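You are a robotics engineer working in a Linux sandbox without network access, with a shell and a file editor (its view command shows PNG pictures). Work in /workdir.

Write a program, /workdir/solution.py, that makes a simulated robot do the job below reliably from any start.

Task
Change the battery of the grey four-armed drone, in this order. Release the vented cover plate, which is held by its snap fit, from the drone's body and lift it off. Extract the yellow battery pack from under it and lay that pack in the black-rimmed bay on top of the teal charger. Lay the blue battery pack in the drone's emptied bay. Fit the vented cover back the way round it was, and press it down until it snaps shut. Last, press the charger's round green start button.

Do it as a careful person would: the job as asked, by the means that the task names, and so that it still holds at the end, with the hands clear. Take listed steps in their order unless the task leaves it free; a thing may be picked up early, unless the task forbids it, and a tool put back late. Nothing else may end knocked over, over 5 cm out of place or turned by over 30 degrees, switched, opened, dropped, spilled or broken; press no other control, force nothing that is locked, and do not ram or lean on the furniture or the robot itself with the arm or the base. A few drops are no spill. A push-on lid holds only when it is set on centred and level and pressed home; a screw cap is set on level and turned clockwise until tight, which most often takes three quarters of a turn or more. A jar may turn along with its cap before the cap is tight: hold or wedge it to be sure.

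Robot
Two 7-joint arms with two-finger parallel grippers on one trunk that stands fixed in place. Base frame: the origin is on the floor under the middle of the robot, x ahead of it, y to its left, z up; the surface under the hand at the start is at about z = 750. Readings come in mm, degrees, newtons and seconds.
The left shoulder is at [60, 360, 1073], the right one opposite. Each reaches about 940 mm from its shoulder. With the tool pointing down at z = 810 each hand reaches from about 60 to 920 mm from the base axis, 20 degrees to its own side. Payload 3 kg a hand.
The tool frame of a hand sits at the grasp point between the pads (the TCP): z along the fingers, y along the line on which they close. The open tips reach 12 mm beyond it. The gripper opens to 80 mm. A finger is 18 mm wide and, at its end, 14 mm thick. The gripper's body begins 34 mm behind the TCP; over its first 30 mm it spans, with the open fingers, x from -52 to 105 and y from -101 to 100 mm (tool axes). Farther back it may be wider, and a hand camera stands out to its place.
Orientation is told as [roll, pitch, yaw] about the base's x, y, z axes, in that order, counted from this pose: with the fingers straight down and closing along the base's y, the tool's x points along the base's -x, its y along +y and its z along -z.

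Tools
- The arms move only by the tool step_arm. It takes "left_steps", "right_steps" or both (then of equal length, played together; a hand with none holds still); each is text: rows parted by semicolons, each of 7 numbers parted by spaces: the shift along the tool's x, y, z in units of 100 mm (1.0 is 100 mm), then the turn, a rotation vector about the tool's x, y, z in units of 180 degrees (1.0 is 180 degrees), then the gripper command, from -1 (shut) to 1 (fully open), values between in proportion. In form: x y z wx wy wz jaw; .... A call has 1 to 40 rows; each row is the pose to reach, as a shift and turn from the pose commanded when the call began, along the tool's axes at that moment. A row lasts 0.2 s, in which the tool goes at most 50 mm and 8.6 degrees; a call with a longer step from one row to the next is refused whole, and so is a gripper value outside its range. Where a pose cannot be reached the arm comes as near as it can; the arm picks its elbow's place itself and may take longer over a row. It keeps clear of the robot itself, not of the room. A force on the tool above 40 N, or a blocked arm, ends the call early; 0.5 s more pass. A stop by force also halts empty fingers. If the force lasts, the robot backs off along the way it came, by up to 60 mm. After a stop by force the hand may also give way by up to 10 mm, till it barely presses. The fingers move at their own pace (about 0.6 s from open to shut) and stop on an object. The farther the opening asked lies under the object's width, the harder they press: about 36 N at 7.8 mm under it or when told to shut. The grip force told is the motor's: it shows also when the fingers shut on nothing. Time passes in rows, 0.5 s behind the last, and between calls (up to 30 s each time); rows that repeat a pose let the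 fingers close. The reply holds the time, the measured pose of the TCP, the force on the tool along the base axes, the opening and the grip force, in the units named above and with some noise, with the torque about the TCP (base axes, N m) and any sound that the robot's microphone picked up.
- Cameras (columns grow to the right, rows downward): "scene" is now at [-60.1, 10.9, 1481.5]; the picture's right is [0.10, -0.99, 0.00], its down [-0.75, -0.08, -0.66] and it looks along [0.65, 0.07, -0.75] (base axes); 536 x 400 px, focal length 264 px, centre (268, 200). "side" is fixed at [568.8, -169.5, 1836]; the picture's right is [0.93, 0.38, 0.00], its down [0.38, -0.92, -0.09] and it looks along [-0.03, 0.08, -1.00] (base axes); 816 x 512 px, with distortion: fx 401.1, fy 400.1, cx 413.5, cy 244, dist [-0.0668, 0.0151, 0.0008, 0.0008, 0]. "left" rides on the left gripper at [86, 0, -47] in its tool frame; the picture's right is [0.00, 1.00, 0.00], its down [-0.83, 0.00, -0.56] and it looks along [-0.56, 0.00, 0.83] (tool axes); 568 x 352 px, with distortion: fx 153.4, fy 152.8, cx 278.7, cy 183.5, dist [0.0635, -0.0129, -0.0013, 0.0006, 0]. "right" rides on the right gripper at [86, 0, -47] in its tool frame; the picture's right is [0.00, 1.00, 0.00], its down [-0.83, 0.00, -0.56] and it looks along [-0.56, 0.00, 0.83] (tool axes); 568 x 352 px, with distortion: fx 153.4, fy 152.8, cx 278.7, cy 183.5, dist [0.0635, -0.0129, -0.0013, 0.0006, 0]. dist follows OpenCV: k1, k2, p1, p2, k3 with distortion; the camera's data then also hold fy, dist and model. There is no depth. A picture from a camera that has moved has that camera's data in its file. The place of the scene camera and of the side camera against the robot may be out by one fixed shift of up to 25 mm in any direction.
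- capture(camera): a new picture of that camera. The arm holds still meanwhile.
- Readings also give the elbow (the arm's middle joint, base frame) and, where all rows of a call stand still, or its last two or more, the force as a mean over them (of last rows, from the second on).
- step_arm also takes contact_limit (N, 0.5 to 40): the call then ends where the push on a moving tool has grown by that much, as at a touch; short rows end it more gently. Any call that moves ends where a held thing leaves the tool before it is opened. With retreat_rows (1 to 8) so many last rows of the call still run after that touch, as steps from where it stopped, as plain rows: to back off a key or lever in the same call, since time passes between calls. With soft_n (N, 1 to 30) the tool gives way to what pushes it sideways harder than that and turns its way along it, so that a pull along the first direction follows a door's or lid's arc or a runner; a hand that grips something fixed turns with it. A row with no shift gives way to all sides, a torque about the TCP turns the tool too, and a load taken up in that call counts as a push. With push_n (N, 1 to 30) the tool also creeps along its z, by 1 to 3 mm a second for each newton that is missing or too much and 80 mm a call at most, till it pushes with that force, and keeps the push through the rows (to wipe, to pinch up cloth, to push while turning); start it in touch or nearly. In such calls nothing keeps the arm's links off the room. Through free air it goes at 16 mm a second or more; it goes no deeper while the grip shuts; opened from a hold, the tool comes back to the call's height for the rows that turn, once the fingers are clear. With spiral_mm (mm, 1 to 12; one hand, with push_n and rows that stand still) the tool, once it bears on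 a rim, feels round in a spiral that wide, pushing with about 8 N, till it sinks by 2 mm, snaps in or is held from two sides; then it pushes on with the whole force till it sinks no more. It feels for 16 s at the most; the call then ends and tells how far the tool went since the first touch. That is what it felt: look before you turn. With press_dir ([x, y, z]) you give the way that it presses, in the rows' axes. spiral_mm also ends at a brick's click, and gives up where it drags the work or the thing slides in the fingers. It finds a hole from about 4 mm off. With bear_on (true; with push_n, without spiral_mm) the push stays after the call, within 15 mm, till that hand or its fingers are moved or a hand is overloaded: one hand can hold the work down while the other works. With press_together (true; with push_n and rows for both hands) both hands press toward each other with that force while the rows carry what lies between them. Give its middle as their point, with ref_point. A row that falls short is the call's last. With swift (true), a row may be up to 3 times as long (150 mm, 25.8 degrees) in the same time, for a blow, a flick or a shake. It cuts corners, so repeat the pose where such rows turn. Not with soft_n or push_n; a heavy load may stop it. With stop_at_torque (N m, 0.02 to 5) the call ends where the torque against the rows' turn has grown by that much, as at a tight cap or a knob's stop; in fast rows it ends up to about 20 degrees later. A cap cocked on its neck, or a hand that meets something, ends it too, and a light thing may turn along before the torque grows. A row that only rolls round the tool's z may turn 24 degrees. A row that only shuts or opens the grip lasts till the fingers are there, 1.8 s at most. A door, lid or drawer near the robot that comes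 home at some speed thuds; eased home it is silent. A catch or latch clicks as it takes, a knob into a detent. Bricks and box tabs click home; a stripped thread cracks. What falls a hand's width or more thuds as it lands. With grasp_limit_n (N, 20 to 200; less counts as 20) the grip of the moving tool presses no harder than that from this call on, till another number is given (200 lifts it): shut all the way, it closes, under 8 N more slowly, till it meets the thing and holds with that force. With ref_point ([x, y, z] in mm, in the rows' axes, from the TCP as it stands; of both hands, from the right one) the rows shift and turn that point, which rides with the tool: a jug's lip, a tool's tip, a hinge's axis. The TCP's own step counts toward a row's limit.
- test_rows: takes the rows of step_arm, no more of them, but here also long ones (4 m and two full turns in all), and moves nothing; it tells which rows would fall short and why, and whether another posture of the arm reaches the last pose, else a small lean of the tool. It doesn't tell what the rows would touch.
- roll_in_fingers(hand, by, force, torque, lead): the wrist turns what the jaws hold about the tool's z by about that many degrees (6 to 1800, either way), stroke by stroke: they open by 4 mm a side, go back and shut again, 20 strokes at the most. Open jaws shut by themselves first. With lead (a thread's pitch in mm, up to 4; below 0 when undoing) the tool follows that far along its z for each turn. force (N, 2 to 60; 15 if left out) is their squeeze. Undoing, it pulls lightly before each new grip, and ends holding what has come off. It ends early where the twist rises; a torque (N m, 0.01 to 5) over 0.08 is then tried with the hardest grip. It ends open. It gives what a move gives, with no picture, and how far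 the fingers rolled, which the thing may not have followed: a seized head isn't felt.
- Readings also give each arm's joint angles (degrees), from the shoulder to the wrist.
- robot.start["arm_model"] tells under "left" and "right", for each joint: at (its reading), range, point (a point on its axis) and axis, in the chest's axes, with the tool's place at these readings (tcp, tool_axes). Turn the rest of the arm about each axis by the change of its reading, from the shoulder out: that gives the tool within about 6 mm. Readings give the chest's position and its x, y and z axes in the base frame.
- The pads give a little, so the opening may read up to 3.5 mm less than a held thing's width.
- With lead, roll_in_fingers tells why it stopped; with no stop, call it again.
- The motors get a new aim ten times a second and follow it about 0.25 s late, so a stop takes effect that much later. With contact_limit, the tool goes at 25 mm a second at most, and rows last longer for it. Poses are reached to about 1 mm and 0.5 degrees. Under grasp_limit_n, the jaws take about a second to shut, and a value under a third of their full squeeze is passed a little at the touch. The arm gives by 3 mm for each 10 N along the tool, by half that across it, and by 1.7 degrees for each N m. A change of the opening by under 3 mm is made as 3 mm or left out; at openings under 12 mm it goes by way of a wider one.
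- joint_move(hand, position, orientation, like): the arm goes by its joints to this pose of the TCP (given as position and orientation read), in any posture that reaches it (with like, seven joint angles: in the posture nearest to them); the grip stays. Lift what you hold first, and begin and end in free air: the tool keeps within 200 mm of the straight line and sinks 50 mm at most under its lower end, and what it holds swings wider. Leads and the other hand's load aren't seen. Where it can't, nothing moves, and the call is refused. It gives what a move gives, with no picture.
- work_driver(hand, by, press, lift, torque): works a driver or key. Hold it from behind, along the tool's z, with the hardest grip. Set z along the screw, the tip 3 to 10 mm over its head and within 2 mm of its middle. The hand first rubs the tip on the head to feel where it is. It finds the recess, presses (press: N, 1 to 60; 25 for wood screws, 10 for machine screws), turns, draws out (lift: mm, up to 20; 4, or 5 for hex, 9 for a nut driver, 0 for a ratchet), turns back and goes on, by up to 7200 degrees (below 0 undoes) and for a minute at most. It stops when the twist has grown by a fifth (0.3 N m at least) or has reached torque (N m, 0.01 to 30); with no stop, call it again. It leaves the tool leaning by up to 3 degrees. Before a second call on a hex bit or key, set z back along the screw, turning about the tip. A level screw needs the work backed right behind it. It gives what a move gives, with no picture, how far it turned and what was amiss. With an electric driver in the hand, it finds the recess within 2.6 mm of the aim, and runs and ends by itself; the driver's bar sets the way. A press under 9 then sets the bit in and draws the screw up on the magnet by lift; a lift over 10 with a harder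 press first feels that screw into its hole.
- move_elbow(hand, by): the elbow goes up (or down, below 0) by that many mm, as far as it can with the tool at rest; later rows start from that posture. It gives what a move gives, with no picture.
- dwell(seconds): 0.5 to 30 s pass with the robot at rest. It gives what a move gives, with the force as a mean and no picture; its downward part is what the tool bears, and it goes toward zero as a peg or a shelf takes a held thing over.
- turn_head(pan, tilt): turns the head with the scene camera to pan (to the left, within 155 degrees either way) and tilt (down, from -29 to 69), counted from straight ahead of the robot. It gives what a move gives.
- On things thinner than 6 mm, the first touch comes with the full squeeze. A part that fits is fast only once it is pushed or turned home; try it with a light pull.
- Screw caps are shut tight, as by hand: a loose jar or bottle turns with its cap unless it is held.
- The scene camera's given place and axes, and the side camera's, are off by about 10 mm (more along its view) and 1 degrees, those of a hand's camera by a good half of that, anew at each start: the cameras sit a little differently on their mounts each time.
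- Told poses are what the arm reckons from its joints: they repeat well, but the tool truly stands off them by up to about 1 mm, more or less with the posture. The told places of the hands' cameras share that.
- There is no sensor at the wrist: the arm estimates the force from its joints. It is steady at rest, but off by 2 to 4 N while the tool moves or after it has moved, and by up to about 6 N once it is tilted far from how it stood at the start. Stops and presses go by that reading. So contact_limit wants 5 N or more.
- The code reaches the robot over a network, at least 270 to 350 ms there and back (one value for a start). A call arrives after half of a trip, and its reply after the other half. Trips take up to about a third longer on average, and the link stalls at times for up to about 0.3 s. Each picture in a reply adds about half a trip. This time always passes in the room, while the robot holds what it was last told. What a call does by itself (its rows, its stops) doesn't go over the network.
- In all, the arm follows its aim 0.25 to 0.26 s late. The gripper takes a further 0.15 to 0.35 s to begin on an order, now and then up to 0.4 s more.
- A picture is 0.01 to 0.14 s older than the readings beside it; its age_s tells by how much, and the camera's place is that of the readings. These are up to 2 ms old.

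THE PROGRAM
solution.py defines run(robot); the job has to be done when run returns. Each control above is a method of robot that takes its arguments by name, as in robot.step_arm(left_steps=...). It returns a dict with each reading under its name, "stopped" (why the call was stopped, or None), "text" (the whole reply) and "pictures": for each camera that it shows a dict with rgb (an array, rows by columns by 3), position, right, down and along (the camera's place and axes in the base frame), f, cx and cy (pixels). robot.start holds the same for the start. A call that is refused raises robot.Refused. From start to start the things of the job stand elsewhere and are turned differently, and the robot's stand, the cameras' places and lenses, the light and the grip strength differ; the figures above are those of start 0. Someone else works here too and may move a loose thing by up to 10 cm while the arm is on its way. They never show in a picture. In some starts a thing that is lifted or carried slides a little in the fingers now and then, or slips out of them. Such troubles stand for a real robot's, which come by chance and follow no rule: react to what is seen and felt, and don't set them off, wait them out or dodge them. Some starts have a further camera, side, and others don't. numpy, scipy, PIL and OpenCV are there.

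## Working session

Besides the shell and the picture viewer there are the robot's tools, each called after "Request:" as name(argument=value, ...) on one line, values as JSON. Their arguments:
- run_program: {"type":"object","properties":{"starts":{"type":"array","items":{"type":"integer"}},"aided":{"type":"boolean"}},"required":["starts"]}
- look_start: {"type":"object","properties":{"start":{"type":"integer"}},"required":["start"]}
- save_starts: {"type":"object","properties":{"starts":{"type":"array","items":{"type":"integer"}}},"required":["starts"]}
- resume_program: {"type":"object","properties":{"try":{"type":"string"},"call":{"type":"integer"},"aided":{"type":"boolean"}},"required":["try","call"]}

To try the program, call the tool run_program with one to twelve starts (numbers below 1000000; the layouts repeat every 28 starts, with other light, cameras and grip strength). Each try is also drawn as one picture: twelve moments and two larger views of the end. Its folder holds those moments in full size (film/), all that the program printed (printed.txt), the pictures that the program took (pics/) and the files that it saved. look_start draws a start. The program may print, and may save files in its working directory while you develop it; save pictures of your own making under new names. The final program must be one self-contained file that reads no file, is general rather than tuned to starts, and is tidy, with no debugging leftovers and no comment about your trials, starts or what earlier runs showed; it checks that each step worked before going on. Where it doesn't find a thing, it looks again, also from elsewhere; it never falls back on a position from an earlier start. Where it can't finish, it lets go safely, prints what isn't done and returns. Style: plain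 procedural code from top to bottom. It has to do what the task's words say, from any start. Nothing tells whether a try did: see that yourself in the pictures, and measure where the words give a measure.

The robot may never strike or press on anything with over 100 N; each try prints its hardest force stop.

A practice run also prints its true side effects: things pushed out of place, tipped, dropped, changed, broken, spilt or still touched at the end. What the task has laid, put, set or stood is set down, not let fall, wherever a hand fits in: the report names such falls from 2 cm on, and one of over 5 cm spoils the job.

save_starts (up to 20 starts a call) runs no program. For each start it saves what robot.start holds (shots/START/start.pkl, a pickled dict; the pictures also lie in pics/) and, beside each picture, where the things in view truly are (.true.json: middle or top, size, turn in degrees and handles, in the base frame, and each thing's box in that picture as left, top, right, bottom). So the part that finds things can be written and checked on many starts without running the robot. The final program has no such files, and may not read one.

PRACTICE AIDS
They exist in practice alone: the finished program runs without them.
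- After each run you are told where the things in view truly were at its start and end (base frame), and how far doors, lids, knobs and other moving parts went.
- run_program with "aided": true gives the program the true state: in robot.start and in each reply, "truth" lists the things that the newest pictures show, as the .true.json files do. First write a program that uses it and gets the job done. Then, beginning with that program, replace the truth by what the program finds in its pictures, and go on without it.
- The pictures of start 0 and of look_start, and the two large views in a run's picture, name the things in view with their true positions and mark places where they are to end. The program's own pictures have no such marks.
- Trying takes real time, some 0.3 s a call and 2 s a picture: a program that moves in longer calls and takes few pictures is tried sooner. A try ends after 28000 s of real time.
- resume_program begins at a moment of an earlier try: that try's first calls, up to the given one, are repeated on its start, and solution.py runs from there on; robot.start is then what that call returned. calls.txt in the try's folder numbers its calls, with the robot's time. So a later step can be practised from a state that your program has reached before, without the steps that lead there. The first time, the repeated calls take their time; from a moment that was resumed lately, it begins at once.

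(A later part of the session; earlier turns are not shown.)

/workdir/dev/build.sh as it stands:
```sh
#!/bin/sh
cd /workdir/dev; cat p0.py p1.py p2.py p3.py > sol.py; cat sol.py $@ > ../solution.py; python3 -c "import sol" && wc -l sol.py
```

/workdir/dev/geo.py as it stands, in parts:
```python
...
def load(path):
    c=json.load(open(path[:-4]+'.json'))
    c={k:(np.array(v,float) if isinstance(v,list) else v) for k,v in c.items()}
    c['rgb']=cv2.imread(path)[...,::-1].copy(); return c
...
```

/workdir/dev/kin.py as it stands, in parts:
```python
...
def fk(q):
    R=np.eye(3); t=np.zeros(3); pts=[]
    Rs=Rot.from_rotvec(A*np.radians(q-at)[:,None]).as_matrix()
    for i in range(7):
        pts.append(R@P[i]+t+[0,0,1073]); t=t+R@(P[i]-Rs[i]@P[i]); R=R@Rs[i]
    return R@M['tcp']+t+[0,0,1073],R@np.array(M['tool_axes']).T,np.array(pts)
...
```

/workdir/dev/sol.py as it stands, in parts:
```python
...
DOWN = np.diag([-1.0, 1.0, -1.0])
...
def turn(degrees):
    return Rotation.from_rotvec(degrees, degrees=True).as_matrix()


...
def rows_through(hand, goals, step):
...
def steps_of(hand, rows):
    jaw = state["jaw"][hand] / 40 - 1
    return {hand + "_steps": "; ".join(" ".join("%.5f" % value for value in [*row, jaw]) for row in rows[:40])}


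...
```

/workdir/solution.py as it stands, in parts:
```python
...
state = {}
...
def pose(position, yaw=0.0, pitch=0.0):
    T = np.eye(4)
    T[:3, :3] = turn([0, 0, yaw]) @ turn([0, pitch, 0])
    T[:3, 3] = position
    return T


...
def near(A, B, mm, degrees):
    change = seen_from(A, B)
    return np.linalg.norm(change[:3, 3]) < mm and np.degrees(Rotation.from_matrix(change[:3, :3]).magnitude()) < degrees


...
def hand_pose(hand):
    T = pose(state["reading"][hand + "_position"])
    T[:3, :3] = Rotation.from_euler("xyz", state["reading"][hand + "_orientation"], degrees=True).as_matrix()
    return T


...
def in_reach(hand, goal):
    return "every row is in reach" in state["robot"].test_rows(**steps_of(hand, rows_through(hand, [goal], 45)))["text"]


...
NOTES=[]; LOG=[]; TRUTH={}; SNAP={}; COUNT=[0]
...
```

```bash
cd /workdir/dev; cat kin.py | head -50; python3 - <<'E'
import json,glob,pickle,numpy as np
for s in range(28):
    T={}
    for f in glob.glob('/workdir/shots/%d/pics/*.true.json'%s):
        d=json.load(open(f)); d=d if isinstance(d,list) else d.get('things',d)
        T.update({x['name']:x for x in d})
    b=T['blue battery pack']; c=np.array(b['centre'][:2]); o=c-[60,-360]; br=np.degrees(np.arctan2(o[1],o[0]))
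    print(s,c,b['yaw'],'r %.0f br %.0f twist %.0f'%(np.linalg.norm(o),br,(b['yaw']+180-br-55+180)%360-180),end=' | ' if s%2==0 else '\n')
st=pickle.load(open('/workdir/shots/0/start.pkl','rb')); print([j['range'] for j in st['arm_model']['right']['joints']] if 'joints' in st['arm_model']['right'] else st['arm_model']['right'])
E
grep -h "joint" ../runs/01[345]_start3/printed.txt | cut -c1-220 | head -12
```

```text
import numpy as np,pickle
from scipy.spatial.transform import Rotation as Rot
from scipy.optimize import least_squares
np.set_printoptions(precision=0,suppress=True,linewidth=200)
M=pickle.load(open('../shots/0/start.pkl','rb'))['arm_model']['right']
at=np.array(M['at']); P=np.array(M['point']); A=np.array(M['axis']); A/=np.linalg.norm(A,axis=1)[:,None]; rg=np.array(M['range'])
def fk(q):
    R=np.eye(3); t=np.zeros(3); pts=[]
    Rs=Rot.from_rotvec(A*np.radians(q-at)[:,None]).as_matrix()
    for i in range(7):
        pts.append(R@P[i]+t+[0,0,1073]); t=t+R@(P[i]-Rs[i]@P[i]); R=R@Rs[i]
    return R@M['tcp']+t+[0,0,1073],R@np.array(M['tool_axes']).T,np.array(pts)
if __name__=='__main__':
  rng=np.random.default_rng(0)
  for r in (120,180,230,285,340):
    for z in (775,830,900):
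        tgt=np.array([60+r*np.cos(.3),-360+r*np.sin(.3),z]); sols=[]
        def f(x):
            q=np.r_[x,0]; p,R,_=fk(q); m=np.minimum(x-rg[:6,0],rg[:6,1]-x)
            return np.r_[p-tgt,(R[:,2]-[0,0,-1])*300,np.maximum(25-m,0)*.02,x[[1,2]]*.001]
        for k in range(8):
            s=least_squares(f,np.r_[rng.uniform(-60,60),rng.uniform(-40,40),rng.uniform(-60,60),160,rng.uniform(-150,150),rng.uniform(-20,60)],bounds=(rg[:6,0],rg[:6,1]),max_nfev=80)
            if np.abs(s.fun[:6]).max()<1: sols.append((s.cost,s.x))
        sols.sort(key=lambda s:s[0]); print(r,z,*[s[1] for s in sols[:3]])
0 [ 359. -134.] 113.0 r 375 br 37 twist -159 | 1 [ 413. -232.] -125.0 r 375 br 20 twist -20
2 [435. -47.] -41.0 r 488 br 40 twist 44 | 3 [ 232. -300.] 2.0 r 182 br 19 twist 108
4 [ 286. -154.] 27.0 r 306 br 42 twist 110 | 5 [ 437. -207.] 23.0 r 407 br 22 twist 126
6 [ 235. -135.] -147.0 r 285 br 52 twist -74 | 7 [251. -72.] 21.0 r 346 br 56 twist 90
8 [465. -42.] -176.0 r 515 br 38 twist -89 | 9 [466. -80.] 8.0 r 493 br 35 twist 98
10 [ 473. -262.] 144.0 r 424 br 13 twist -104 | 11 [ 344. -240.] -40.0 r 308 br 23 twist 62
12 [ 522. -146.] -108.0 r 509 br 25 twist -8 | 13 [ 368. -227.] 112.0 r 335 br 23 twist -146
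14 [ 408. -334.] -150.0 r 349 br 4 twist -29 | 15 [ 353. -269.] 89.0 r 307 br 17 twist -163
16 [386.  17.] -43.0 r 498 br 49 twist 33 | 17 [ 293. -195.] -27.0 r 286 br 35 twist 63
18 [ 300. -201.] -48.0 r 288 br 34 twist 43 | 19 [ 419. -343.] -172.0 r 359 br 3 twist -50
20 [367. -95.] 122.0 r 406 br 41 twist -154 | 21 [ 342. -260.] -178.0 r 299 br 20 twist -73
22 [ 394. -300.] -46.0 r 339 br 10 twist 69 | 23 [ 354. -370.] 125.0 r 294 br -2 twist -108
24 [ 408. -126.] -99.0 r 419 br 34 twist -8 | 25 [ 446. -208.] -126.0 r 415 br 21 twist -22
26 [ 381. -210.] 68.0 r 354 br 25 twist 168 | 27 [ 450. -182.] 70.0 r 429 br 25 twist 170
{'at': [5.64, -14.77, 7.83, 137.47, 2.38, 57.1, 11.9], 'range': [[-164.0, 164.0], [-99.0, 99.0], [-164.0, 164.0], [6.0, 174.0], [-164.0, 164.0], [-33.0, 179.0], [-209.0, 119.0]], 'point': [[60.0, -360.0, 0.0], [60.0, -360.0, 0.0], [-20.2, -367.9, 305.6], [57.4, -349.0, 326.4], [416.2, -269.7, 187.6], [416.2, -269.7, 187.6], [502.4, -251.5, 80.7]], 'axis': [[0.0, 0.0, 1.0], [-0.0983, 0.9952, 0.0], [-0.2536, -0.0251, 0.967], [-0.2284, 0.973, -0.0347], [0.8223, 0.1737, -0.5419], [-0.2065, 0.9784, 0.0002], [0.0014, 0.0005, -1.0]], 'slides': [False, False, False, False, False, False, False], 'tcp': [502.5, -251.4, -19.3], 'tool_axes': [[-1.0, -0.0002, -0.0014], [-0.0003, 1.0, 0.0005], [0.0014, 0.0005, -1.0]]}
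test right hand would fall short: row 3, 4, 5, 6, 7 (row 3: joint 4, 7 at its end (1 is at the shoulder); short by 4.0 mm and 0.0 degrees; another posture of the arm reaches the last pose)
test right hand would fall short: row 5, 6, 7 (row 5: joint 4, 7 at its end (1 is at the shoulder); short by 34.0 mm and 0.0 degrees; another posture of the arm reaches the last pose)
test right hand would fall short: row 25, 26, 27, 28, 29, 30 (row 25: joint 7 at its end (1 is at the shoulder); short by 0.0 mm and 83.0 degrees; no clear posture reaches the last pose from here; it does with the tool t
test right hand would fall short: row 15, 16, 17, 18, 19, 20, 21 (row 15: joint 6, 7 at its end (1 is at the shoulder); short by 30.0 mm and 1.0 degrees; another posture of the arm reaches the last pose)
```

```bash
cd /workdir/dev; cat > k2.py <<'E'
from kin import *
from sol import turn,DOWN
rng=np.random.default_rng(0)
def solve(tgt,yaw,pitch=0,n=10):
    Rt=turn([0,0,yaw])@turn([0,pitch,0])@DOWN; out=[]
    def f(q):
        p,R,_=fk(q); m=np.minimum(q-rg[:,0],rg[:,1]-q)
        return np.r_[p-tgt,Rot.from_matrix(R@Rt.T).as_rotvec()*300,np.maximum(15-m,0)*.03]
    for k in range(n):
        s=least_squares(f,np.r_[rng.uniform(-90,90),rng.uniform(-40,60),rng.uniform(-90,90),160,rng.uniform(-150,150),rng.uniform(-20,60),rng.uniform(-180,100)],bounds=(rg[:,0],rg[:,1]),max_nfev=50)
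        if np.abs(s.fun[:6]).max()<1: out.append((-np.minimum(s.x-rg[:,0],rg[:,1]-s.x).min(),s.x))
    return sorted(out,key=lambda s:s[0])
for r in (150,182,230):
  for z in (771,832):
    for tw in (-160,-115,-72,-25,20,65,108,155):
        s=solve(np.array([60+r*np.cos(.33),-360+r*np.sin(.33),z]),tw+19+55)
        print(r,z,tw,len(s),*['%.0f %s'%(-a,b) for a,b in s[:2]])
E
timeout 550 python3 k2.py; grep -n "joint_move\|jm(" e*.py | head
```

```text
150 771 -160 8 5 [ 40.  12.  -4. 169. 151.   2. -29.] 5 [ 40.  12.  -4. 169. 151.   2. -29.]
150 771 -115 8 5 [ 40.  12.  -4. 169. 151.   2. -74.] 5 [ 40.  12.  -4. 169. 151.   2. -74.]
150 771 -72 7 6 [   4.   13.    1.  168. -158.    1. -199.] 5 [  40.   12.   -4.  169.  151.    2. -117.]
150 771 -25 7 5 [  40.   12.   -4.  169.  151.    2. -164.] 5 [  40.   12.   -4.  169.  151.    2. -164.]
150 771 20 7 5 [  -2.   12.    4.  169. -151.    2.   59.] 5 [  -2.   12.    4.  169. -151.    2.   59.]
150 771 65 7 5 [ 39.  12.  -4. 169. 152.   2. 105.] 5 [  -2.   12.    4.  169. -151.    2.   14.]
150 771 108 7 5 [ 40.  12.  -4. 169. 151.   2.  63.] 5 [ 40.  12.  -4. 169. 151.   2.  63.]
150 771 155 10 5 [ 40.  12.  -4. 169. 151.   2.  16.] 5 [  -2.   12.    4.  169. -151.    2.  -76.]
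150 832 -160 9 2 [ 90.  -8. -57. 172. 151. -15. -33.] 2 [ 90.  -8. -57. 172. 151. -15. -33.]
150 832 -115 10 2 [ 90.  -8. -57. 172. 151. -15. -78.] 2 [ 128.    8. -123.  172. -151.  -15. -162.]
150 832 -72 6 3 [ 133.    7. -125.  171. -156.  -14. -198.] 3 [ -47.   -7.   55.  171. -156.  -14. -198.]
150 832 -25 5 2 [ -90.    8.  123.  172.  151.  -15. -168.] 2 [ -90.    8.  123.  172.  151.  -15. -168.]
150 832 20 6 2 [ 128.    8. -123.  172. -151.  -15.   63.] 2 [ 128.    8. -123.  172. -151.  -15.   63.]
150 832 65 9 2 [ 128.    8. -123.  172. -151.  -15.   18.] 2 [ 128.    8. -123.  172. -151.  -15.   18.]
150 832 108 10 2 [ 90.  -8. -57. 172. 151. -15.  59.] 2 [ 90.  -8. -57. 172. 151. -15.  59.]
150 832 155 10 2 [ 128.    8. -123.  172. -151.  -15.  -72.] 2 [ 128.    8. -123.  172. -151.  -15.  -72.]
182 771 -160 6 10 [ 28.  14.   5. 164. 150.  -2. -32.] 10 [ 28.  14.   5. 164. 150.  -2. -32.]
182 771 -115 9 10 [ 28.  14.   5. 164. 150.  -2. -77.] 10 [ 28.  14.   5. 164. 150.  -2. -77.]
182 771 -72 8 10 [  28.   14.    5.  164.  150.   -2. -120.] 10 [  28.   14.    5.  164.  150.   -2. -120.]
182 771 -25 7 10 [  28.   14.    5.  164.  150.   -2. -167.] 10 [  28.   14.    5.  164.  150.   -2. -167.]
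182 771 20 10 10 [  10.   14.   -5.  164. -150.   -2.   61.] 9 [   7.   14.   -4.  165. -144.   -2.   53.]
182 771 65 9 10 [ 28.  14.   5. 164. 150.  -2. 103.] 10 [ 28.  14.   5. 164. 150.  -2. 103.]
182 771 108 8 10 [ 28.  14.   5. 164. 150.  -2.  60.] 10 [ 28.  14.   5. 164. 150.  -2.  60.]
182 771 155 10 10 [ 28.  14.   5. 164. 150.  -2.  13.] 10 [ 28.  14.   5. 164. 150.  -2.  13.]
182 832 -160 8 8 [117.  -8. -86. 166. 150. -17. -34.] 8 [-64.   8.  94. 166. 150. -17. -34.]
182 832 -115 7 8 [ 101.    8.  -94.  166. -150.  -17. -161.] 8 [-63.   8.  94. 166. 150. -17. -79.]
182 832 -72 8 9 [ 100.    7.  -91.  165. -155.  -16. -198.] 9 [ 100.    7.  -91.  165. -155.  -16. -198.]
182 832 -25 6 7 [ 102.    9.  -96.  167. -147.  -17.  105.] 7 [ -78.   -9.   84.  167. -147.  -17.  105.]
182 832 20 6 8 [ 101.    8.  -94.  166. -150.  -17.   64.] 8 [ -79.   -8.   86.  166. -150.  -17.   64.]
182 832 65 10 8 [117.  -8. -86. 166. 150. -17. 101.] 8 [-63.   8.  94. 166. 150. -17. 101.]
182 832 108 8 8 [ 101.    8.  -94.  166. -150.  -17.  -24.] 8 [ 101.    8.  -94.  166. -150.  -17.  -24.]
182 832 155 9 8 [ 101.    8.  -94.  166. -150.  -17.  -71.] 8 [ 101.    8.  -94.  166. -150.  -17.  -71.]
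230 771 -160 8 17 [  23.   18.  -16.  157. -141.   -8. -125.] 17 [  22.   18.  -14.  156. -147.   -8. -117.]
230 771 -115 9 15 [  22.   18.  -13.  155. -149.   -8. -160.] 15 [  22.   18.  -13.  155. -149.   -8. -160.]
230 771 -72 9 15 [  15.   17.   19.  159.  132.   -7. -101.] 15 [  15.   17.   19.  159.  132.   -7. -101.]
230 771 -25 7 15 [  15.   17.   19.  159.  131.   -7. -146.] 14 [  22.   17.  -19.  160. -126.   -7.   81.]
230 771 20 7 15 [  15.   17.   19.  159.  132.   -7. -193.] 14 [  16.   17.   19.  160.  128.   -7. -188.]
230 771 65 10 15 [ 16.  18.  14. 156. 146.  -8. 104.] 15 [ 16.  18.  13. 155. 149.  -8. 100.]
230 771 108 9 15 [  23.   17.  -18.  159. -134.   -7.  -43.] 15 [ 16.  18.  13. 155. 149.  -8.  57.]
230 771 155 10 16 [ 15.  17.  17. 158. 138.  -8.  24.] 15 [  22.   18.  -13.  155. -149.   -8.  -70.]
230 832 -160 9 13 [-35.  11.  63. 158. 149. -20. -37.] 13 [-35.  11.  63. 158. 149. -20. -37.]
230 832 -115 6 13 [  73.   11.  -63.  158. -149.  -20. -159.] 13 [  73.   11.  -63.  158. -149.  -20. -159.]
230 832 -72 5 13 [ -37.   12.   67.  158.  147.  -20. -121.] 11 [  69.   10.  -58.  157. -153.  -20. -197.]
230 832 -25 5 12 [ -42.   14.   73.  159.  140.  -21. -161.] 11 [ -44.   15.   75.  160.  138.  -22. -158.]
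230 832 20 4 8 [  87.   20.  -83.  162. -127.  -25.   41.] 8 [ -50.   20.   83.  162.  126.  -25. -190.]
230 832 65 7 13 [-35.  11.  63. 158. 149. -20.  98.] 13 [  73.   11.  -63.  158. -149.  -20.   21.]
230 832 108 8 13 [-35.  11.  63. 158. 149. -20.  55.] 13 [-35.  11.  63. 158. 149. -20.  55.]
230 832 155 6 13 [-107.  -11.  117.  158. -149.  -20.  -69.] 13 [  73.   11.  -63.  158. -149.  -20.  -69.]
```

```bash
cd /workdir; grep -n "joint_move" dev/mot.py dev/lib0.py dev/a?.py runs/015_start3/solution.py | cut -c1-250; cut -c1-200 runs/015_start3/printed.txt | head -40; sed -n '/^def run/,$p' runs/015_start3/solution.py | head -40
```

```text
dev/mot.py:101:    r=state["reading"] = state["robot"].joint_move(hand=hand, position=goal[:3, 3].tolist(), orientation=angles.tolist(), like=like)
dev/a2.py:4:        r=state['robot'].joint_move(hand=hand,position=list(map(float,T[:3,3])),orientation=list(map(float,e)),**({'like':like} if like else {}))
runs/015_start3/solution.py:94:        r=state['robot'].joint_move(hand=hand,position=list(map(float,T[:3,3])),orientation=list(map(float,e)),**({'like':like} if like else {}))
2 791 799.0 0.0 [0.1, 0.11, 0.18] [362.0, 168.0, 753.0] -102.0
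8 791 798.6 0.0 [-0.07, 0.1, 0.1] [362.0, 168.0, 753.0] -102.0
14 791 791.6 71.0 [-0.24, 0.08, 0.12] [397.0, 171.0, 753.0] -106.0
20 791 790.5 70.2 [-0.16, -0.1, 0.16] [398.0, 176.0, 753.0] -107.0
20 786 785.6 70.0 [-0.11, -0.15, 0.09] [397.0, 176.0, 753.0] -107.0
20 797.5 796.9 69.6 [-0.01, 0.07, 0.08] [396.0, 177.0, 753.0] -108.0
28 797.5 796.9 69.0 [0.24, 0.24, 0.11] [395.0, 178.0, 753.0] -108.0
def run(robot):
    state.update(robot=robot,reading=robot.start,jaw={'left':0,'right':80},log=[],notes=[],truth={})
    try:
        move('right',pose([500,-300,900],90),pose([362,168,845],78))
        for u,z in ((2,791),(8,791),(14,791),(20,791),(20,786),(20,797.5),(28,797.5)):
            look('right','x'); x=state['truth']['drone battery bay']; D=pose([*x['top'][:2],0],x['yaw'])
            move('right',D@pose([u,-2,810],181.5))
            move('right',D@pose([u,-2,z],181.5),step=10,contact_limit=7); print(u,z,state['reading']['right_position'][2],jaws('right',0),state['reading']['right_wrist_torque'],x['top'],x['yaw']); jaws('right',80)
            move('right',D@pose([u,-2,810],181.5))
    finally:
        open('notes.txt','w').write('\n'.join(state['notes']))
```

```bash
cd /workdir; cat dev/a2.py | head -30; grep -l joint_move runs/*/calls.txt; for r in runs/01[34]_start3; do grep -i "joint\|jm" $r/notes.txt $r/printed.txt | cut -c1-250 | head; done
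```

```text
def jm(hand,T,like=None):
    e=Rotation.from_matrix(T[:3,:3]).as_euler('xyz',degrees=True)
    try:
        r=state['robot'].joint_move(hand=hand,position=list(map(float,T[:3,3])),orientation=list(map(float,e)),**({'like':like} if like else {}))
        state['reading']=r; print('jm',r['t'],r[hand+'_position'],r[hand+'_joint angles'],r['stopped'])
    except state['robot'].Refused as x: print('refused',x)
def run(robot):
    state.update(robot=robot,reading=robot.start,jaw={'left':0,'right':80},log=[],notes=[],truth={})
    try:
        move('right',pose([500,-300,900],90),pose([362,168,845],78))
        for u,z in ((2,791),(8,791),(14,791),(20,791),(20,786),(20,797.5),(28,797.5)):
            look('right','x'); x=state['truth']['drone battery bay']; D=pose([*x['top'][:2],0],x['yaw'])
            move('right',D@pose([u,-2,810],181.5))
            move('right',D@pose([u,-2,z],181.5),step=10,contact_limit=7); print(u,z,state['reading']['right_position'][2],jaws('right',0),state['reading']['right_wrist_torque'],x['top'],x['yaw']); jaws('right',80)
            move('right',D@pose([u,-2,810],181.5))
    finally:
        open('notes.txt','w').write('\n'.join(state['notes']))
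runs/014_start3/calls.txt
runs/016_start4/calls.txt
runs/016_start5/calls.txt
runs/017_start4/calls.txt
runs/021_start1/calls.txt
runs/021_start10/calls.txt
runs/021_start11/calls.txt
runs/021_start8/calls.txt
runs/021_start9/calls.txt
runs/013_start3/notes.txt:112.7 right [287.9, -243.8, 904.8] [0.0, 0.0, 0.8] F[1.3, -1.4, 1.9] open 55.2 0 j[-28.8, -91.2, 79.5, 173.8, 79.7, 92.3, -23.5] ['right hand out of reach, approached as far as the arm can: row 3 (row 3: joint 4 at its end (
runs/013_start3/notes.txt:114.2 right [287.2, -244.7, 902.0] [0.0, 0.0, 0.8] F[0.1, -1.5, 1.0] open 55.2 0 j[-29.8, -98.8, 82.3, 173.9, 83.2, 99.6, -24.5] ['right hand out of reach, approached as far as the arm can: row 1 (row 1: joint 2, 4 at its en
runs/013_start3/notes.txt:115.6 right [287.3, -245.3, 901.4] [0.0, 0.0, 0.8] F[-0.1, -1.4, 1.0] open 55.2 0 j[-29.9, -98.7, 82.4, 173.9, 83.4, 99.4, -24.6] ['right hand out of reach, approached as far as the arm can: row 1 (row 1: joint 2, 4 at its e
runs/013_start3/notes.txt:119.5 right [287.0, -245.3, 900.9] [-0.1, 0.3, 0.9] F[0.0, -1.3, 1.2] open 0.0 31 j[-30.1, -98.4, 82.4, 173.7, 83.1, 99.4, -24.7] ['right hand out of reach, approached as far as the arm can: row 1 (row 1: joint 2, 4 at its e
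runs/014_start3/notes.txt:129.1 right [377.6, -91.1, 814.0] [-0.7, -0.1, 78.3] F[-0.2, -0.6, 1.2] open 0.0 31 j[59.1, 32.0, -24.6, 119.3, -156.7, -32.7, 119.9] ['right hand out of reach, approached as far as the arm can: row 1 (row 1: joint 6, 7 at i
runs/014_start3/notes.txt:130.1 right [387.5, -94.7, 812.6] [-0.4, -0.6, 78.2] F[0.5, 0.1, 0.3] open 0.0 31 j[57.1, 32.6, -24.1, 118.4, -156.0, -33.0, 117.9] ['right hand out of reach, approached as far as the arm can: row 1 (row 1: joint 6, 7 at its
runs/014_start3/notes.txt:133.5 right [390.1, -96.0, 815.9] [-0.9, -0.8, 78.3] F[-0.9, -0.1, 0.8] open 80.0 0 j[57.2, 32.1, -24.5, 118.5, -156.3, -32.8, 117.9] ['right hand out of reach, approached as far as the arm can: row 1 (row 1: joint 6, 7 at i
runs/014_start3/notes.txt:135.0 right [388.3, -86.9, 815.8] [-0.7, -1.2, 78.3] F[0.8, -0.5, 2.1] open 80.0 0 j[57.8, 32.5, -24.3, 117.8, -155.6, -33.1, 118.2] ['right hand out of reach, approached as far as the arm can: row 1 (row 1: joint 6, 7 at it
runs/014_start3/notes.txt:136.8 right [386.8, -77.1, 813.9] [-1.2, -1.4, 78.3] F[1.0, -0.1, 0.3] open 80.0 0 j[59.1, 33.1, -24.5, 117.0, -155.3, -32.9, 119.3] ['right hand out of reach, approached as far as the arm can: row 2 (row 2: joint 6, 7 at it
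runs/014_start3/notes.txt:142.6 right [384.3, -68.2, 812.6] [-1.5, -2.1, 78.3] F[0.5, -1.1, 0.2] open 80.0 0 j[59.9, 33.3, -24.3, 116.7, -154.7, -32.3, 119.7] ['right hand out of reach, approached as far as the arm can: row 1 (row 1: joint 6, 7 at it
runs/014_start3/notes.txt:144.5 right [382.9, -59.5, 810.5] [-1.4, -2.1, 78.3] F[-0.5, -0.7, -0.2] open 80.0 0 j[61.4, 34.4, -25.1, 115.7, -153.5, -32.8, 119.9] ['right hand out of reach, approached as far as the arm can: row 2 (row 2: joint 6, 7 at 
runs/014_start3/notes.txt:150.3 right [380.6, -48.7, 809.4] [-1.7, -2.7, 78.6] F[-0.3, -0.7, 1.3] open 79.6 0 j[62.5, 34.8, -25.3, 115.0, -152.5, -32.6, 119.9] ['right hand out of reach, approached as far as the arm can: row 1 (row 1: joint 6, 7 at i
runs/014_start3/notes.txt:152.1 right [378.7, -40.2, 807.6] [-2.2, -2.9, 78.6] F[0.3, -1.4, 2.0] open 79.6 0 j[64.5, 35.6, -26.6, 114.4, -151.1, -32.5, 119.9] ['right hand out of reach, approached as far as the arm can: row 2 (row 2: joint 6, 7 at it
runs/014_start3/notes.txt:158.1 right [376.9, -31.3, 806.6] [-2.0, -3.4, 79.1] F[1.9, 0.3, 0.9] open 80.0 0 j[64.7, 36.1, -26.1, 113.5, -150.5, -32.7, 119.7] ['right hand out of reach, approached as far as the arm can: row 1 (row 1: joint 6, 7 at its
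```

```bash
cd /workdir/dev; grep -n "^jm\|^refused" ../runs/014_start3/printed.txt | cut -c1-200; grep -n "jm(" ../runs/014_start3/solution.py | cut -c1-220; cat > x3.py <<'E'

def jm(T,like=None):
    e=Rotation.from_matrix(T[:3,:3]).as_euler('xyz',degrees=True)
    try:
        r=state['robot'].joint_move(hand='right',position=list(map(float,T[:3,3])),orientation=list(map(float,e)),**({'like':[float(x) for x in like]} if like else {}))
        state['reading']=r; return [int(j) for j in r['right_joint angles']]
    except state['robot'].Refused as x: return str(x)[:14]
def experiment():
    for sy in (90,170):
      S=pose([450,-250,880],sy)
      for yaw in (180,0):
        for z in (832,880):
          for like in (None,150,-150):
            if not near(hand_pose('right'),S,10,5):
                r=jm(S,[15,5,0,150,0,25,15-sy])
                if isinstance(r,str): NOTES.append('# back refused'); r=jm(S); NOTES.append('# %s'%r)
            G=pose([226,-314,z],yaw)
            r=jm(G,like and [15,5,0,165,like,-10,(15-yaw+(221 if like>0 else 139)+209)%360-209])
            NOTES.append('# %s %s %s %s %s %s'%(sy,yaw,z,like,r,'' if isinstance(r,str) else in_reach('right',pose([232,-300,771],yaw+2))))
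E
python3 res.py 021_start3 80 x3.py
```

```text
5:jm 116.2 [232.2, -300.3, 826.6] [82.6, 4.7, -71.0, 164.6, -161.6, -14.3, -8.0] None
91:def jm(hand,T,like=None):
109:        jm('right',raised(B,55)); look('right','b')
916 sol.py
[0, 1, 30, 49, 80, 85, 90, 95, 100]
```

Request:
resume_program(try="021_start3", call=80)

```text
start 3: the program ran to its end; ended at 241 s after 44 calls; force stops 0; side effects: drone frame/cap is still touched; picture: runs/023_start3/film.png
truly, at the start (base frame, mm): drone frame middle [365.0, 187.0, 780.0], turned -90.0 degrees; yellow battery pack middle [365.0, 169.0, 790.0], turned -90.0 degrees; charger bay top [812.0, -344.0, 780.0], turned -90.0 degrees; blue battery pack middle [232.0, -300.0, 760.0], turned 2.0 degrees; drone battery bay top [365.0, 169.0, 753.0], turned -102.0 degrees; charger start button middle [746.0, -420.0, 782.0], slid to -0.0 (shut 0.0, open 2.0); right alt key middle [567.0, 98.0, 755.0], slid to -0.0 (shut 0.0, open 1.0); comma key middle [584.0, 122.0, 756.0], slid to -0.0 (shut 0.0, open 1.0); dot key middle [585.0, 104.0, 756.0], slid to -0.0 (shut 0.0, open 1.0); letter m key middle [584.0, 140.0, 756.0], slid to -0.0 (shut 0.0, open 1.0); menu key middle [568.0, 73.0, 755.0], slid to -0.0 (shut 0.0, open 1.0); space key middle [565.0, 167.0, 755.0], slid to -0.0 (shut 0.0, open 1.0); slash key middle [586.0, 85.0, 756.0], slid to -0.0 (shut 0.0, open 1.0); letter n key middle [583.0, 159.0, 756.0], slid to -0.0 (shut 0.0, open 1.0); letter l key middle [603.0, 113.0, 757.0], slid to -0.0 (shut 0.0, open 1.0); letter k key middle [602.0, 132.0, 757.0], slid to -0.0 (shut 0.0, open 1.0)
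truly, at the end (base frame, mm): drone frame middle [364.0, 188.0, 780.0], turned -89.0 degrees; yellow battery pack middle [812.0, -343.0, 790.0], turned -90.0 degrees; charger bay top [812.0, -344.0, 780.0], turned -90.0 degrees; blue battery pack middle [232.0, -300.0, 760.0], turned 2.0 degrees; drone battery bay top [364.0, 170.0, 753.0], turned -102.0 degrees; charger start button middle [746.0, -420.0, 782.0], slid to -0.0 (shut 0.0, open 2.0); vented cover middle [389.0, 398.0, 828.0], turned -92.0 degrees; spare drone shell middle [422.0, 489.0, 765.0], turned -90.0 degrees; red printed clip middle [430.0, 485.0, 763.0], turned -90.0 degrees; grey printed clip middle [414.0, 503.0, 762.0], turned -90.0 degrees; printed socket block middle [398.0, 515.0, 767.0], turned -90.0 degrees; nylon belt pouch middle [526.0, 435.0, 766.0], turned -56.0 degrees; plastic spatula middle [278.0, 522.0, 761.0], turned 91.0 degrees; small screwdriver middle [366.0, 526.0, 754.0], turned -103.0 degrees; pouch flap middle [568.0, 372.0, 769.0], turned to -0.0 degrees (shut 93.0, open 0.0); jumper wire bag middle [517.0, 503.0, 751.0], turned -90.0 degrees
truly, parts that move: charger start button slides from 0 (shut) to 2 (open) mm: -0 at the start, -0 to -0 on the way, -0 at the end; right alt key slides from 0 (shut) to 1 (open) mm: -0 at the start, -0 to -0 on the way, -0 at the end; comma key slides from 0 (shut) to 1 (open) mm: -0 at the start, -0 to -0 on the way, -0 at the end; dot key slides from 0 (shut) to 1 (open) mm: -0 at the start, -0 to -0 on the way, -0 at the end; letter m key slides from 0 (shut) to 1 (open) mm: -0 at the start, -0 to -0 on the way, -0 at the end; menu key slides from 0 (shut) to 1 (open) mm: -0 at the start, -0 to -0 on the way, -0 at the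 end; space key slides from 0 (shut) to 1 (open) mm: -0 at the start, -0 to -0 on the way, -0 at the end; slash key slides from 0 (shut) to 1 (open) mm: -0 at the start, -0 to -0 on the way, -0 at the end
```

```bash
cd /workdir/runs; grep '^#' $(ls -d 0*| tail -1)/notes.txt | sed 's/  */ /g; s/\[ /[/g'
```

```text
# 90 180 832 None it found no wa 
# 90 180 832 150 it found no wa 
# 90 180 832 -150 it found no wa 
# 90 180 880 None [-25, -13, 32, 166, -162, -26, -8] False
# 90 180 880 150 [52, -13, -30, 166, 164, -26, 36] False
# 90 180 880 -150 [-24, -13, 32, 166, -163, -26, -7] False
# 90 0 832 None it found no wa 
# 90 0 832 150 it found no wa 
# 90 0 832 -150 it found no wa 
# 90 0 880 None [-31, -15, 37, 166, -158, -26, -194] False
# 90 0 880 150 it found no wa 
# 90 0 880 -150 [-23, -13, 31, 166, -163, -26, -187] False
# 170 180 832 None it found no wa 
# 170 180 832 150 it found no wa 
# 170 180 832 -150 it found no wa 
# 170 180 880 None [-25, -14, 32, 166, -162, -26, -8] False
# 170 180 880 150 [53, -13, -30, 166, 164, -26, 37] False
# 170 180 880 -150 [-25, -13, 33, 166, -162, -26, -8] False
# 170 0 832 None it found no wa 
# 170 0 832 150 it found no wa 
# 170 0 832 -150 it found no wa 
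# 170 0 880 None [-29, -14, 35, 166, -160, -26, -192] False
# 170 0 880 150 it found no wa 
# 170 0 880 -150 [-24, -13, 32, 166, -163, -26, -188] False
```

```bash
cd /workdir/runs; grep ' test ' 023_start3/notes.txt | head -3; sed -n 100,116p 014_start3/solution.py | cut -c1-220; grep -A6 "^11[0-9]\.. right" 014_start3/notes.txt | cut -c1-330 | head -12; python3 - <<'E'
import cv2
a=cv2.imread('/workdir/runs/023_start3/film.png'); cv2.imwrite('/workdir/v/a.png',a[600:])
E
```

```text
86 test right hand would fall short: row 1, 2, 3 (row 1: the arm would meet the robot's body; short by 6.0 mm and 0.0 degrees; another posture of the arm reaches the la
89 test right hand would fall short: row 1, 2, 3 (row 1: the arm would meet the robot's body; short by 8.0 mm and 0.0 degrees; another posture of the arm reaches the la
92 test right hand would fall short: row 1, 2, 3 (row 1: the arm would meet the robot's body; short by 6.0 mm and 0.0 degrees; another posture of the arm reaches the la
    state.update(robot=robot,reading=robot.start,jaw={'left':0,'right':55},log=[],notes=[],truth={})
    try:
        move('right',pose([500,-300,900],90),pose([420,-250,830],182))
        B=pose([232,-300,771.5],182)
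        test('right',raised(B,50),B)
        test('right',pose([420,-250,800],182),raised(B,25),B)
        test('right',pose([420,-250,800],2),pose([232,-300,800],2))
        test('right',pose([232,-300,830],182,-25),pose([232,-300,775],182,-25))
        move('right',pose([450,-250,880],182))
        jm('right',raised(B,55)); look('right','b')
        test('right',B); move('right',B,step=8,contact_limit=7); print(jaws('right',0))
        move('right',raised(B,40))
        test('right',pose([380,-100,815],78),pose([362,168,845],78))
        move('right',pose([380,-100,815],78)); move('right',pose([362,168,845],78))
        move('right',pose([420,-100,815],78),pose([420,-100,772],78)); jaws('right',80); move('right',pose([420,-100,850],78))
        look('right','x'); move('right',pose([362,168,845],78))
        for u in (8,14,20):
110.5 right [450.6, -250.3, 879.3] [0.0, -0.2, -178.1] F[-2.0, -0.2, 0.2] open 55.2 0 j[-83.0, 16.1, 93.2, 153.6, -31.9, 31.5, -143.5] []
120.0 right [231.8, -300.1, 771.6] [0.3, -0.3, -178.0] F[0.4, -0.5, 0.8] open 55.2 0 j[4.3, 13.1, -4.0, 166.6, -136.0, -0.8, -45.6] []
122.4 right [231.9, -300.2, 771.4] [0.3, -0.3, -177.9] F[0.3, -0.7, 1.1] open 0.0 31 j[4.2, 13.2, -3.9, 166.6, -136.0, -0.8, -45.6] []
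124.2 right [232.0, -299.6, 811.8] [-0.4, -0.1, -178.1] F[-0.8, 0.1, 0.3] open 0.0 32 j[60.0, 7.1, -54.4, 166.0, -147.5, -11.7, -28.0] []
128.1 right [379.1, -99.7, 814.1] [-0.3, 0.0, 78.1] F[0.1, -0.7, -0.5] open 0.0 31 j[57.7, 31.6, -24.2, 120.0, -157.0, -32.7, 119.1] []
129.1 right [377.6, -91.1, 814.0] [-0.7, -0.1, 78.3] F[-0.2, -0.6, 1.2] open 0.0 31 j[59.1, 32.0, -24.6, 119.3, -156.7, -32.7, 119.9] ['right hand out of reach, approached as far as the arm can: row 1 (row 1: joint 6, 7 at its end (1 is at the shoulder); short by 30.0 mm and 1.0 degrees)']
SHORT 261.4 0.8
```

View /workdir/v/a.png

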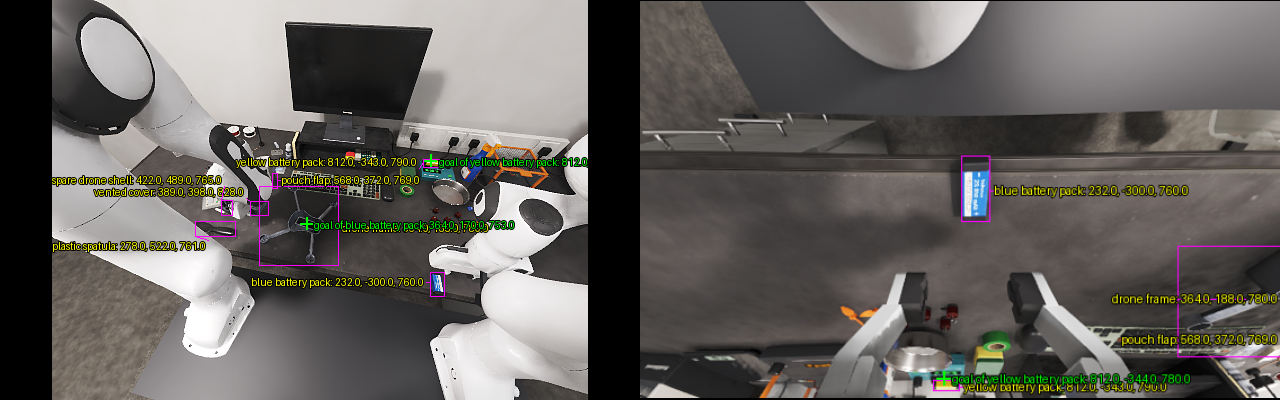

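```bash
cd /workdir/dev; cat > x3.py <<'E'

def jm(T,like=None):
    e=Rotation.from_matrix(T[:3,:3]).as_euler('xyz',degrees=True)
    try:
        r=state['robot'].joint_move(hand='right',position=list(map(float,T[:3,3])),orientation=list(map(float,e)),**({'like':[float(x) for x in like]} if like else {}))
        state['reading']=r; return [int(j) for j in r['right_joint angles']]
    except state['robot'].Refused as x: return str(x)[:14]
def at(r,z,yaw,p): return pose([60+r*np.cos(.335),-360+r*np.sin(.335),z],yaw,p)
def experiment():
    for like,pitches in (([19,10,0,160,0,10,-160],(-15,-25)),([19,15,0,155,-155,-20,-15],(0,-8,-15)),([19,15,0,155,155,-20,35],(0,-8,-15))):
        NOTES.append('# %s %s'%(like,jm(at(290 if like[4]==0 else 225,832,182,0),like)))
        for p in pitches:
            out=[]
            for r in (182,170,158,146):
                t=state['robot'].test_rows(**steps_of('right',rows_through('right',[at(r,810,182,p),at(r,771,182,p),at(r,832,182,p)],20)))['text']
                out.append('%d:%s'%(r,'ok' if 'every' in t else t[t.index('('):][:62]))
            NOTES.append('#  %d %s'%(p,out))
E
python3 res.py 021_start3 80 x3.py
```

```text
916 sol.py
[0, 1, 30, 49, 80, 85, 90, 95, 100]
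```

Request:
resume_program(try="021_start3", call=80)

```text
start 3: the program ran to its end; ended at 165 s after 35 calls; force stops 0; side effects: drone frame/cap is still touched; picture: runs/024_start3/film.png
truly, at the start (base frame, mm): drone frame middle [365.0, 187.0, 780.0], turned -90.0 degrees; yellow battery pack middle [365.0, 169.0, 790.0], turned -90.0 degrees; charger bay top [812.0, -344.0, 780.0], turned -90.0 degrees; blue battery pack middle [232.0, -300.0, 760.0], turned 2.0 degrees; drone battery bay top [365.0, 169.0, 753.0], turned -102.0 degrees; charger start button middle [746.0, -420.0, 782.0], slid to -0.0 (shut 0.0, open 2.0); right alt key middle [567.0, 98.0, 755.0], slid to -0.0 (shut 0.0, open 1.0); comma key middle [584.0, 122.0, 756.0], slid to -0.0 (shut 0.0, open 1.0); dot key middle [585.0, 104.0, 756.0], slid to -0.0 (shut 0.0, open 1.0); letter m key middle [584.0, 140.0, 756.0], slid to -0.0 (shut 0.0, open 1.0); menu key middle [568.0, 73.0, 755.0], slid to -0.0 (shut 0.0, open 1.0); space key middle [565.0, 167.0, 755.0], slid to -0.0 (shut 0.0, open 1.0); slash key middle [586.0, 85.0, 756.0], slid to -0.0 (shut 0.0, open 1.0); letter n key middle [583.0, 159.0, 756.0], slid to -0.0 (shut 0.0, open 1.0); letter l key middle [603.0, 113.0, 757.0], slid to -0.0 (shut 0.0, open 1.0); letter k key middle [602.0, 132.0, 757.0], slid to -0.0 (shut 0.0, open 1.0)
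truly, at the end (base frame, mm): drone frame middle [364.0, 188.0, 780.0], turned -89.0 degrees; yellow battery pack middle [812.0, -343.0, 790.0], turned -90.0 degrees; charger bay top [812.0, -344.0, 780.0], turned -90.0 degrees; blue battery pack middle [232.0, -300.0, 760.0], turned 2.0 degrees; drone battery bay top [364.0, 170.0, 753.0], turned -102.0 degrees; charger start button middle [746.0, -420.0, 782.0], slid to -0.0 (shut 0.0, open 2.0); vented cover middle [389.0, 398.0, 828.0], turned -92.0 degrees; spare drone shell middle [422.0, 489.0, 765.0], turned -90.0 degrees; red printed clip middle [430.0, 485.0, 763.0], turned -90.0 degrees; nylon belt pouch middle [526.0, 435.0, 766.0], turned -56.0 degrees; plastic spatula middle [278.0, 522.0, 761.0], turned 91.0 degrees; pouch flap middle [568.0, 372.0, 769.0], turned to -0.0 degrees (shut 93.0, open 0.0); jumper wire bag middle [517.0, 503.0, 751.0], turned -90.0 degrees; left control key middle [560.0, 287.0, 755.0], slid to -0.0 (shut 0.0, open 1.0); function key middle [561.0, 262.0, 755.0], slid to -0.0 (shut 0.0, open 1.0); left shift key middle [578.0, 290.0, 756.0], slid to -0.0 (shut 0.0, open 1.0)
truly, parts that move: charger start button slides from 0 (shut) to 2 (open) mm: -0 at the start, -0 to -0 on the way, -0 at the end; right alt key slides from 0 (shut) to 1 (open) mm: -0 at the start, -0 to -0 on the way, -0 at the end; comma key slides from 0 (shut) to 1 (open) mm: -0 at the start, -0 to -0 on the way, -0 at the end; dot key slides from 0 (shut) to 1 (open) mm: -0 at the start, -0 to -0 on the way, -0 at the end; letter m key slides from 0 (shut) to 1 (open) mm: -0 at the start, -0 to -0 on the way, -0 at the end; menu key slides from 0 (shut) to 1 (open) mm: -0 at the start, -0 to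 -0 on the way, -0 at the end; space key slides from 0 (shut) to 1 (open) mm: -0 at the start, -0 to -0 on the way, -0 at the end; slash key slides from 0 (shut) to 1 (open) mm: -0 at the start, -0 to -0 on the way, -0 at the end
```

```bash
cd /workdir/runs; grep '^#' $(ls -d 0*| tail -1)/notes.txt | sed 's/  */ /g; s/\[ /[/g'; python3 - <<'E'
import pickle
for s in range(0,28,3):
    st=pickle.load(open('/workdir/shots/%d/start.pkl'%s,'rb')); print(s,st['chest position'],st['chest axes'][0],st['arm_model']['right']['point'][0],st['head pan, tilt'])
E
```

```text
# [19, 10, 0, 160, 0, 10, -160] [62, -10, -54, 173, -33, 14, -140]
# -15 ["182:(row 2: the arm would meet the robot's body; short by 21.0 mm ", "170:(row 2: the arm would meet the robot's body; short by 20.0 mm ", "158:(row 1: the arm would meet the robot's body; short by 5.0 mm a", "146:(row 1: the arm would meet the robot's body; short by 4.0 mm a"]
# -25 ["182:(row 2: the arm would meet the robot's body; short by 5.0 mm a", "170:(row 2: the arm would meet the robot's body; short by 10.0 mm ", "158:(row 2: the arm would meet the robot's body; short by 17.0 mm ", "146:(row 2: the arm would meet the robot's body; short by 17.0 mm "]
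# [19, 15, 0, 155, -155, -20, -15] [57, 7, -43, 156, -163, -18, -4]
# 0 ["182:(row 9: the arm would meet the robot's body; short by 7.0 mm a", "170:(row 9: the arm would meet the robot's body; short by 15.0 mm ", "158:(row 8: the arm would meet the robot's body; short by 7.0 mm a", "146:(row 5: the arm would meet the robot's body; short by 5.0 mm a"]
# -8 ['182:ok', '170:ok', '158:ok', "146:(row 7: the arm would meet the robot's body; short by 18.0 mm "]
# -15 ['182:ok', '170:ok', '158:ok', '146:ok']
# [19, 15, 0, 155, 155, -20, 35] [-15, 7, 39, 156, 164, -18, 37]
# 0 ["182:(row 9: the arm would meet the robot's body; short by 7.0 mm a", "170:(row 9: the arm would meet the robot's body; short by 15.0 mm ", "158:(row 9: the arm would meet the robot's body; short by 7.0 mm a", "146:(row 5: the arm would meet the robot's body; short by 8.0 mm a"]
# -8 ['182:ok', '170:ok', '158:ok', "146:(row 7: the arm would meet the robot's body; short by 20.0 mm "]
# -15 ['182:ok', '170:ok', '158:ok', '146:ok']
0 [0.0, 0.2, 1073.0] [1.0, -0.0002, 0.0] [60.0, -360.0, 0.0] [6.0, 48.8]
3 [-0.0, -0.1, 1073.0] [1.0, -0.0002, 0.0] [60.0, -360.0, 0.0] [10.9, 51.4]
6 [0.0, 0.1, 1073.1] [1.0, -0.0002, 0.0] [60.0, -360.0, 0.0] [-2.3, 55.9]
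9 [-0.1, -0.1, 1073.1] [1.0, -0.0002, 0.0] [60.0, -360.0, 0.0] [1.2, 49.8]
12 [-0.0, -0.0, 1072.9] [1.0, 0.0, 0.0] [60.0, -360.0, 0.0] [0.9, 52.8]
15 [0.1, -0.2, 1073.0] [1.0, -0.0002, 0.0] [60.0, -360.0, 0.0] [-3.7, 61.1]
18 [-0.0, -0.0, 1073.1] [1.0, -0.0002, 0.0] [60.0, -360.0, 0.0] [11.3, 53.2]
21 [0.1, -0.1, 1073.2] [1.0, -0.0002, 0.0] [60.0, -360.0, 0.0] [5.8, 48.7]
24 [0.2, -0.1, 1073.1] [1.0, -0.0002, 0.0] [60.0, -360.0, 0.0] [3.2, 51.9]
27 [-0.1, 0.0, 1072.9] [1.0, -0.0002, 0.0] [60.0, -360.0, 0.0] [2.0, 47.1]
```

```bash
cd /workdir; ls; ls dev; cat dev/build.sh; wc -l dev/p*.py
```

```text
dev
pics
runs
shots
solution.py
start0
v
_res.py
a1.py
a2.py
ba.pkl
ba.py
build.sh
cal.pkl
cams.py
cov.py
crop.py
dbg.py
dv.py
dw.py
e0L.npy
e0R.npy
e1.py
e2.py
e3.py
e4.py
e5.py
e6.py
e7.py
e8.py
e9.py
geo.py
k2.py
kin.py
lg.py
lib0.py
mk.py
mod.py
mont.py
mot.py
p0.py
p1.py
p2.py
p3.py
ref0.npy
res.py
sol.py
t.py
t1.py
t2.py
t3.py
t4.py
t4p.py
t5.py
t6.py
t7.py
tab.py
vis.py
vw.py
x1.py
x2.py
x3.py
#!/bin/sh
cd /workdir/dev; cat p0.py p1.py p2.py p3.py > sol.py; cat sol.py $@ > ../solution.py; python3 -c "import sol" && wc -l sol.py
   80 dev/p0.py
  239 dev/p1.py
  150 dev/p2.py
  447 dev/p3.py
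  916 total
```

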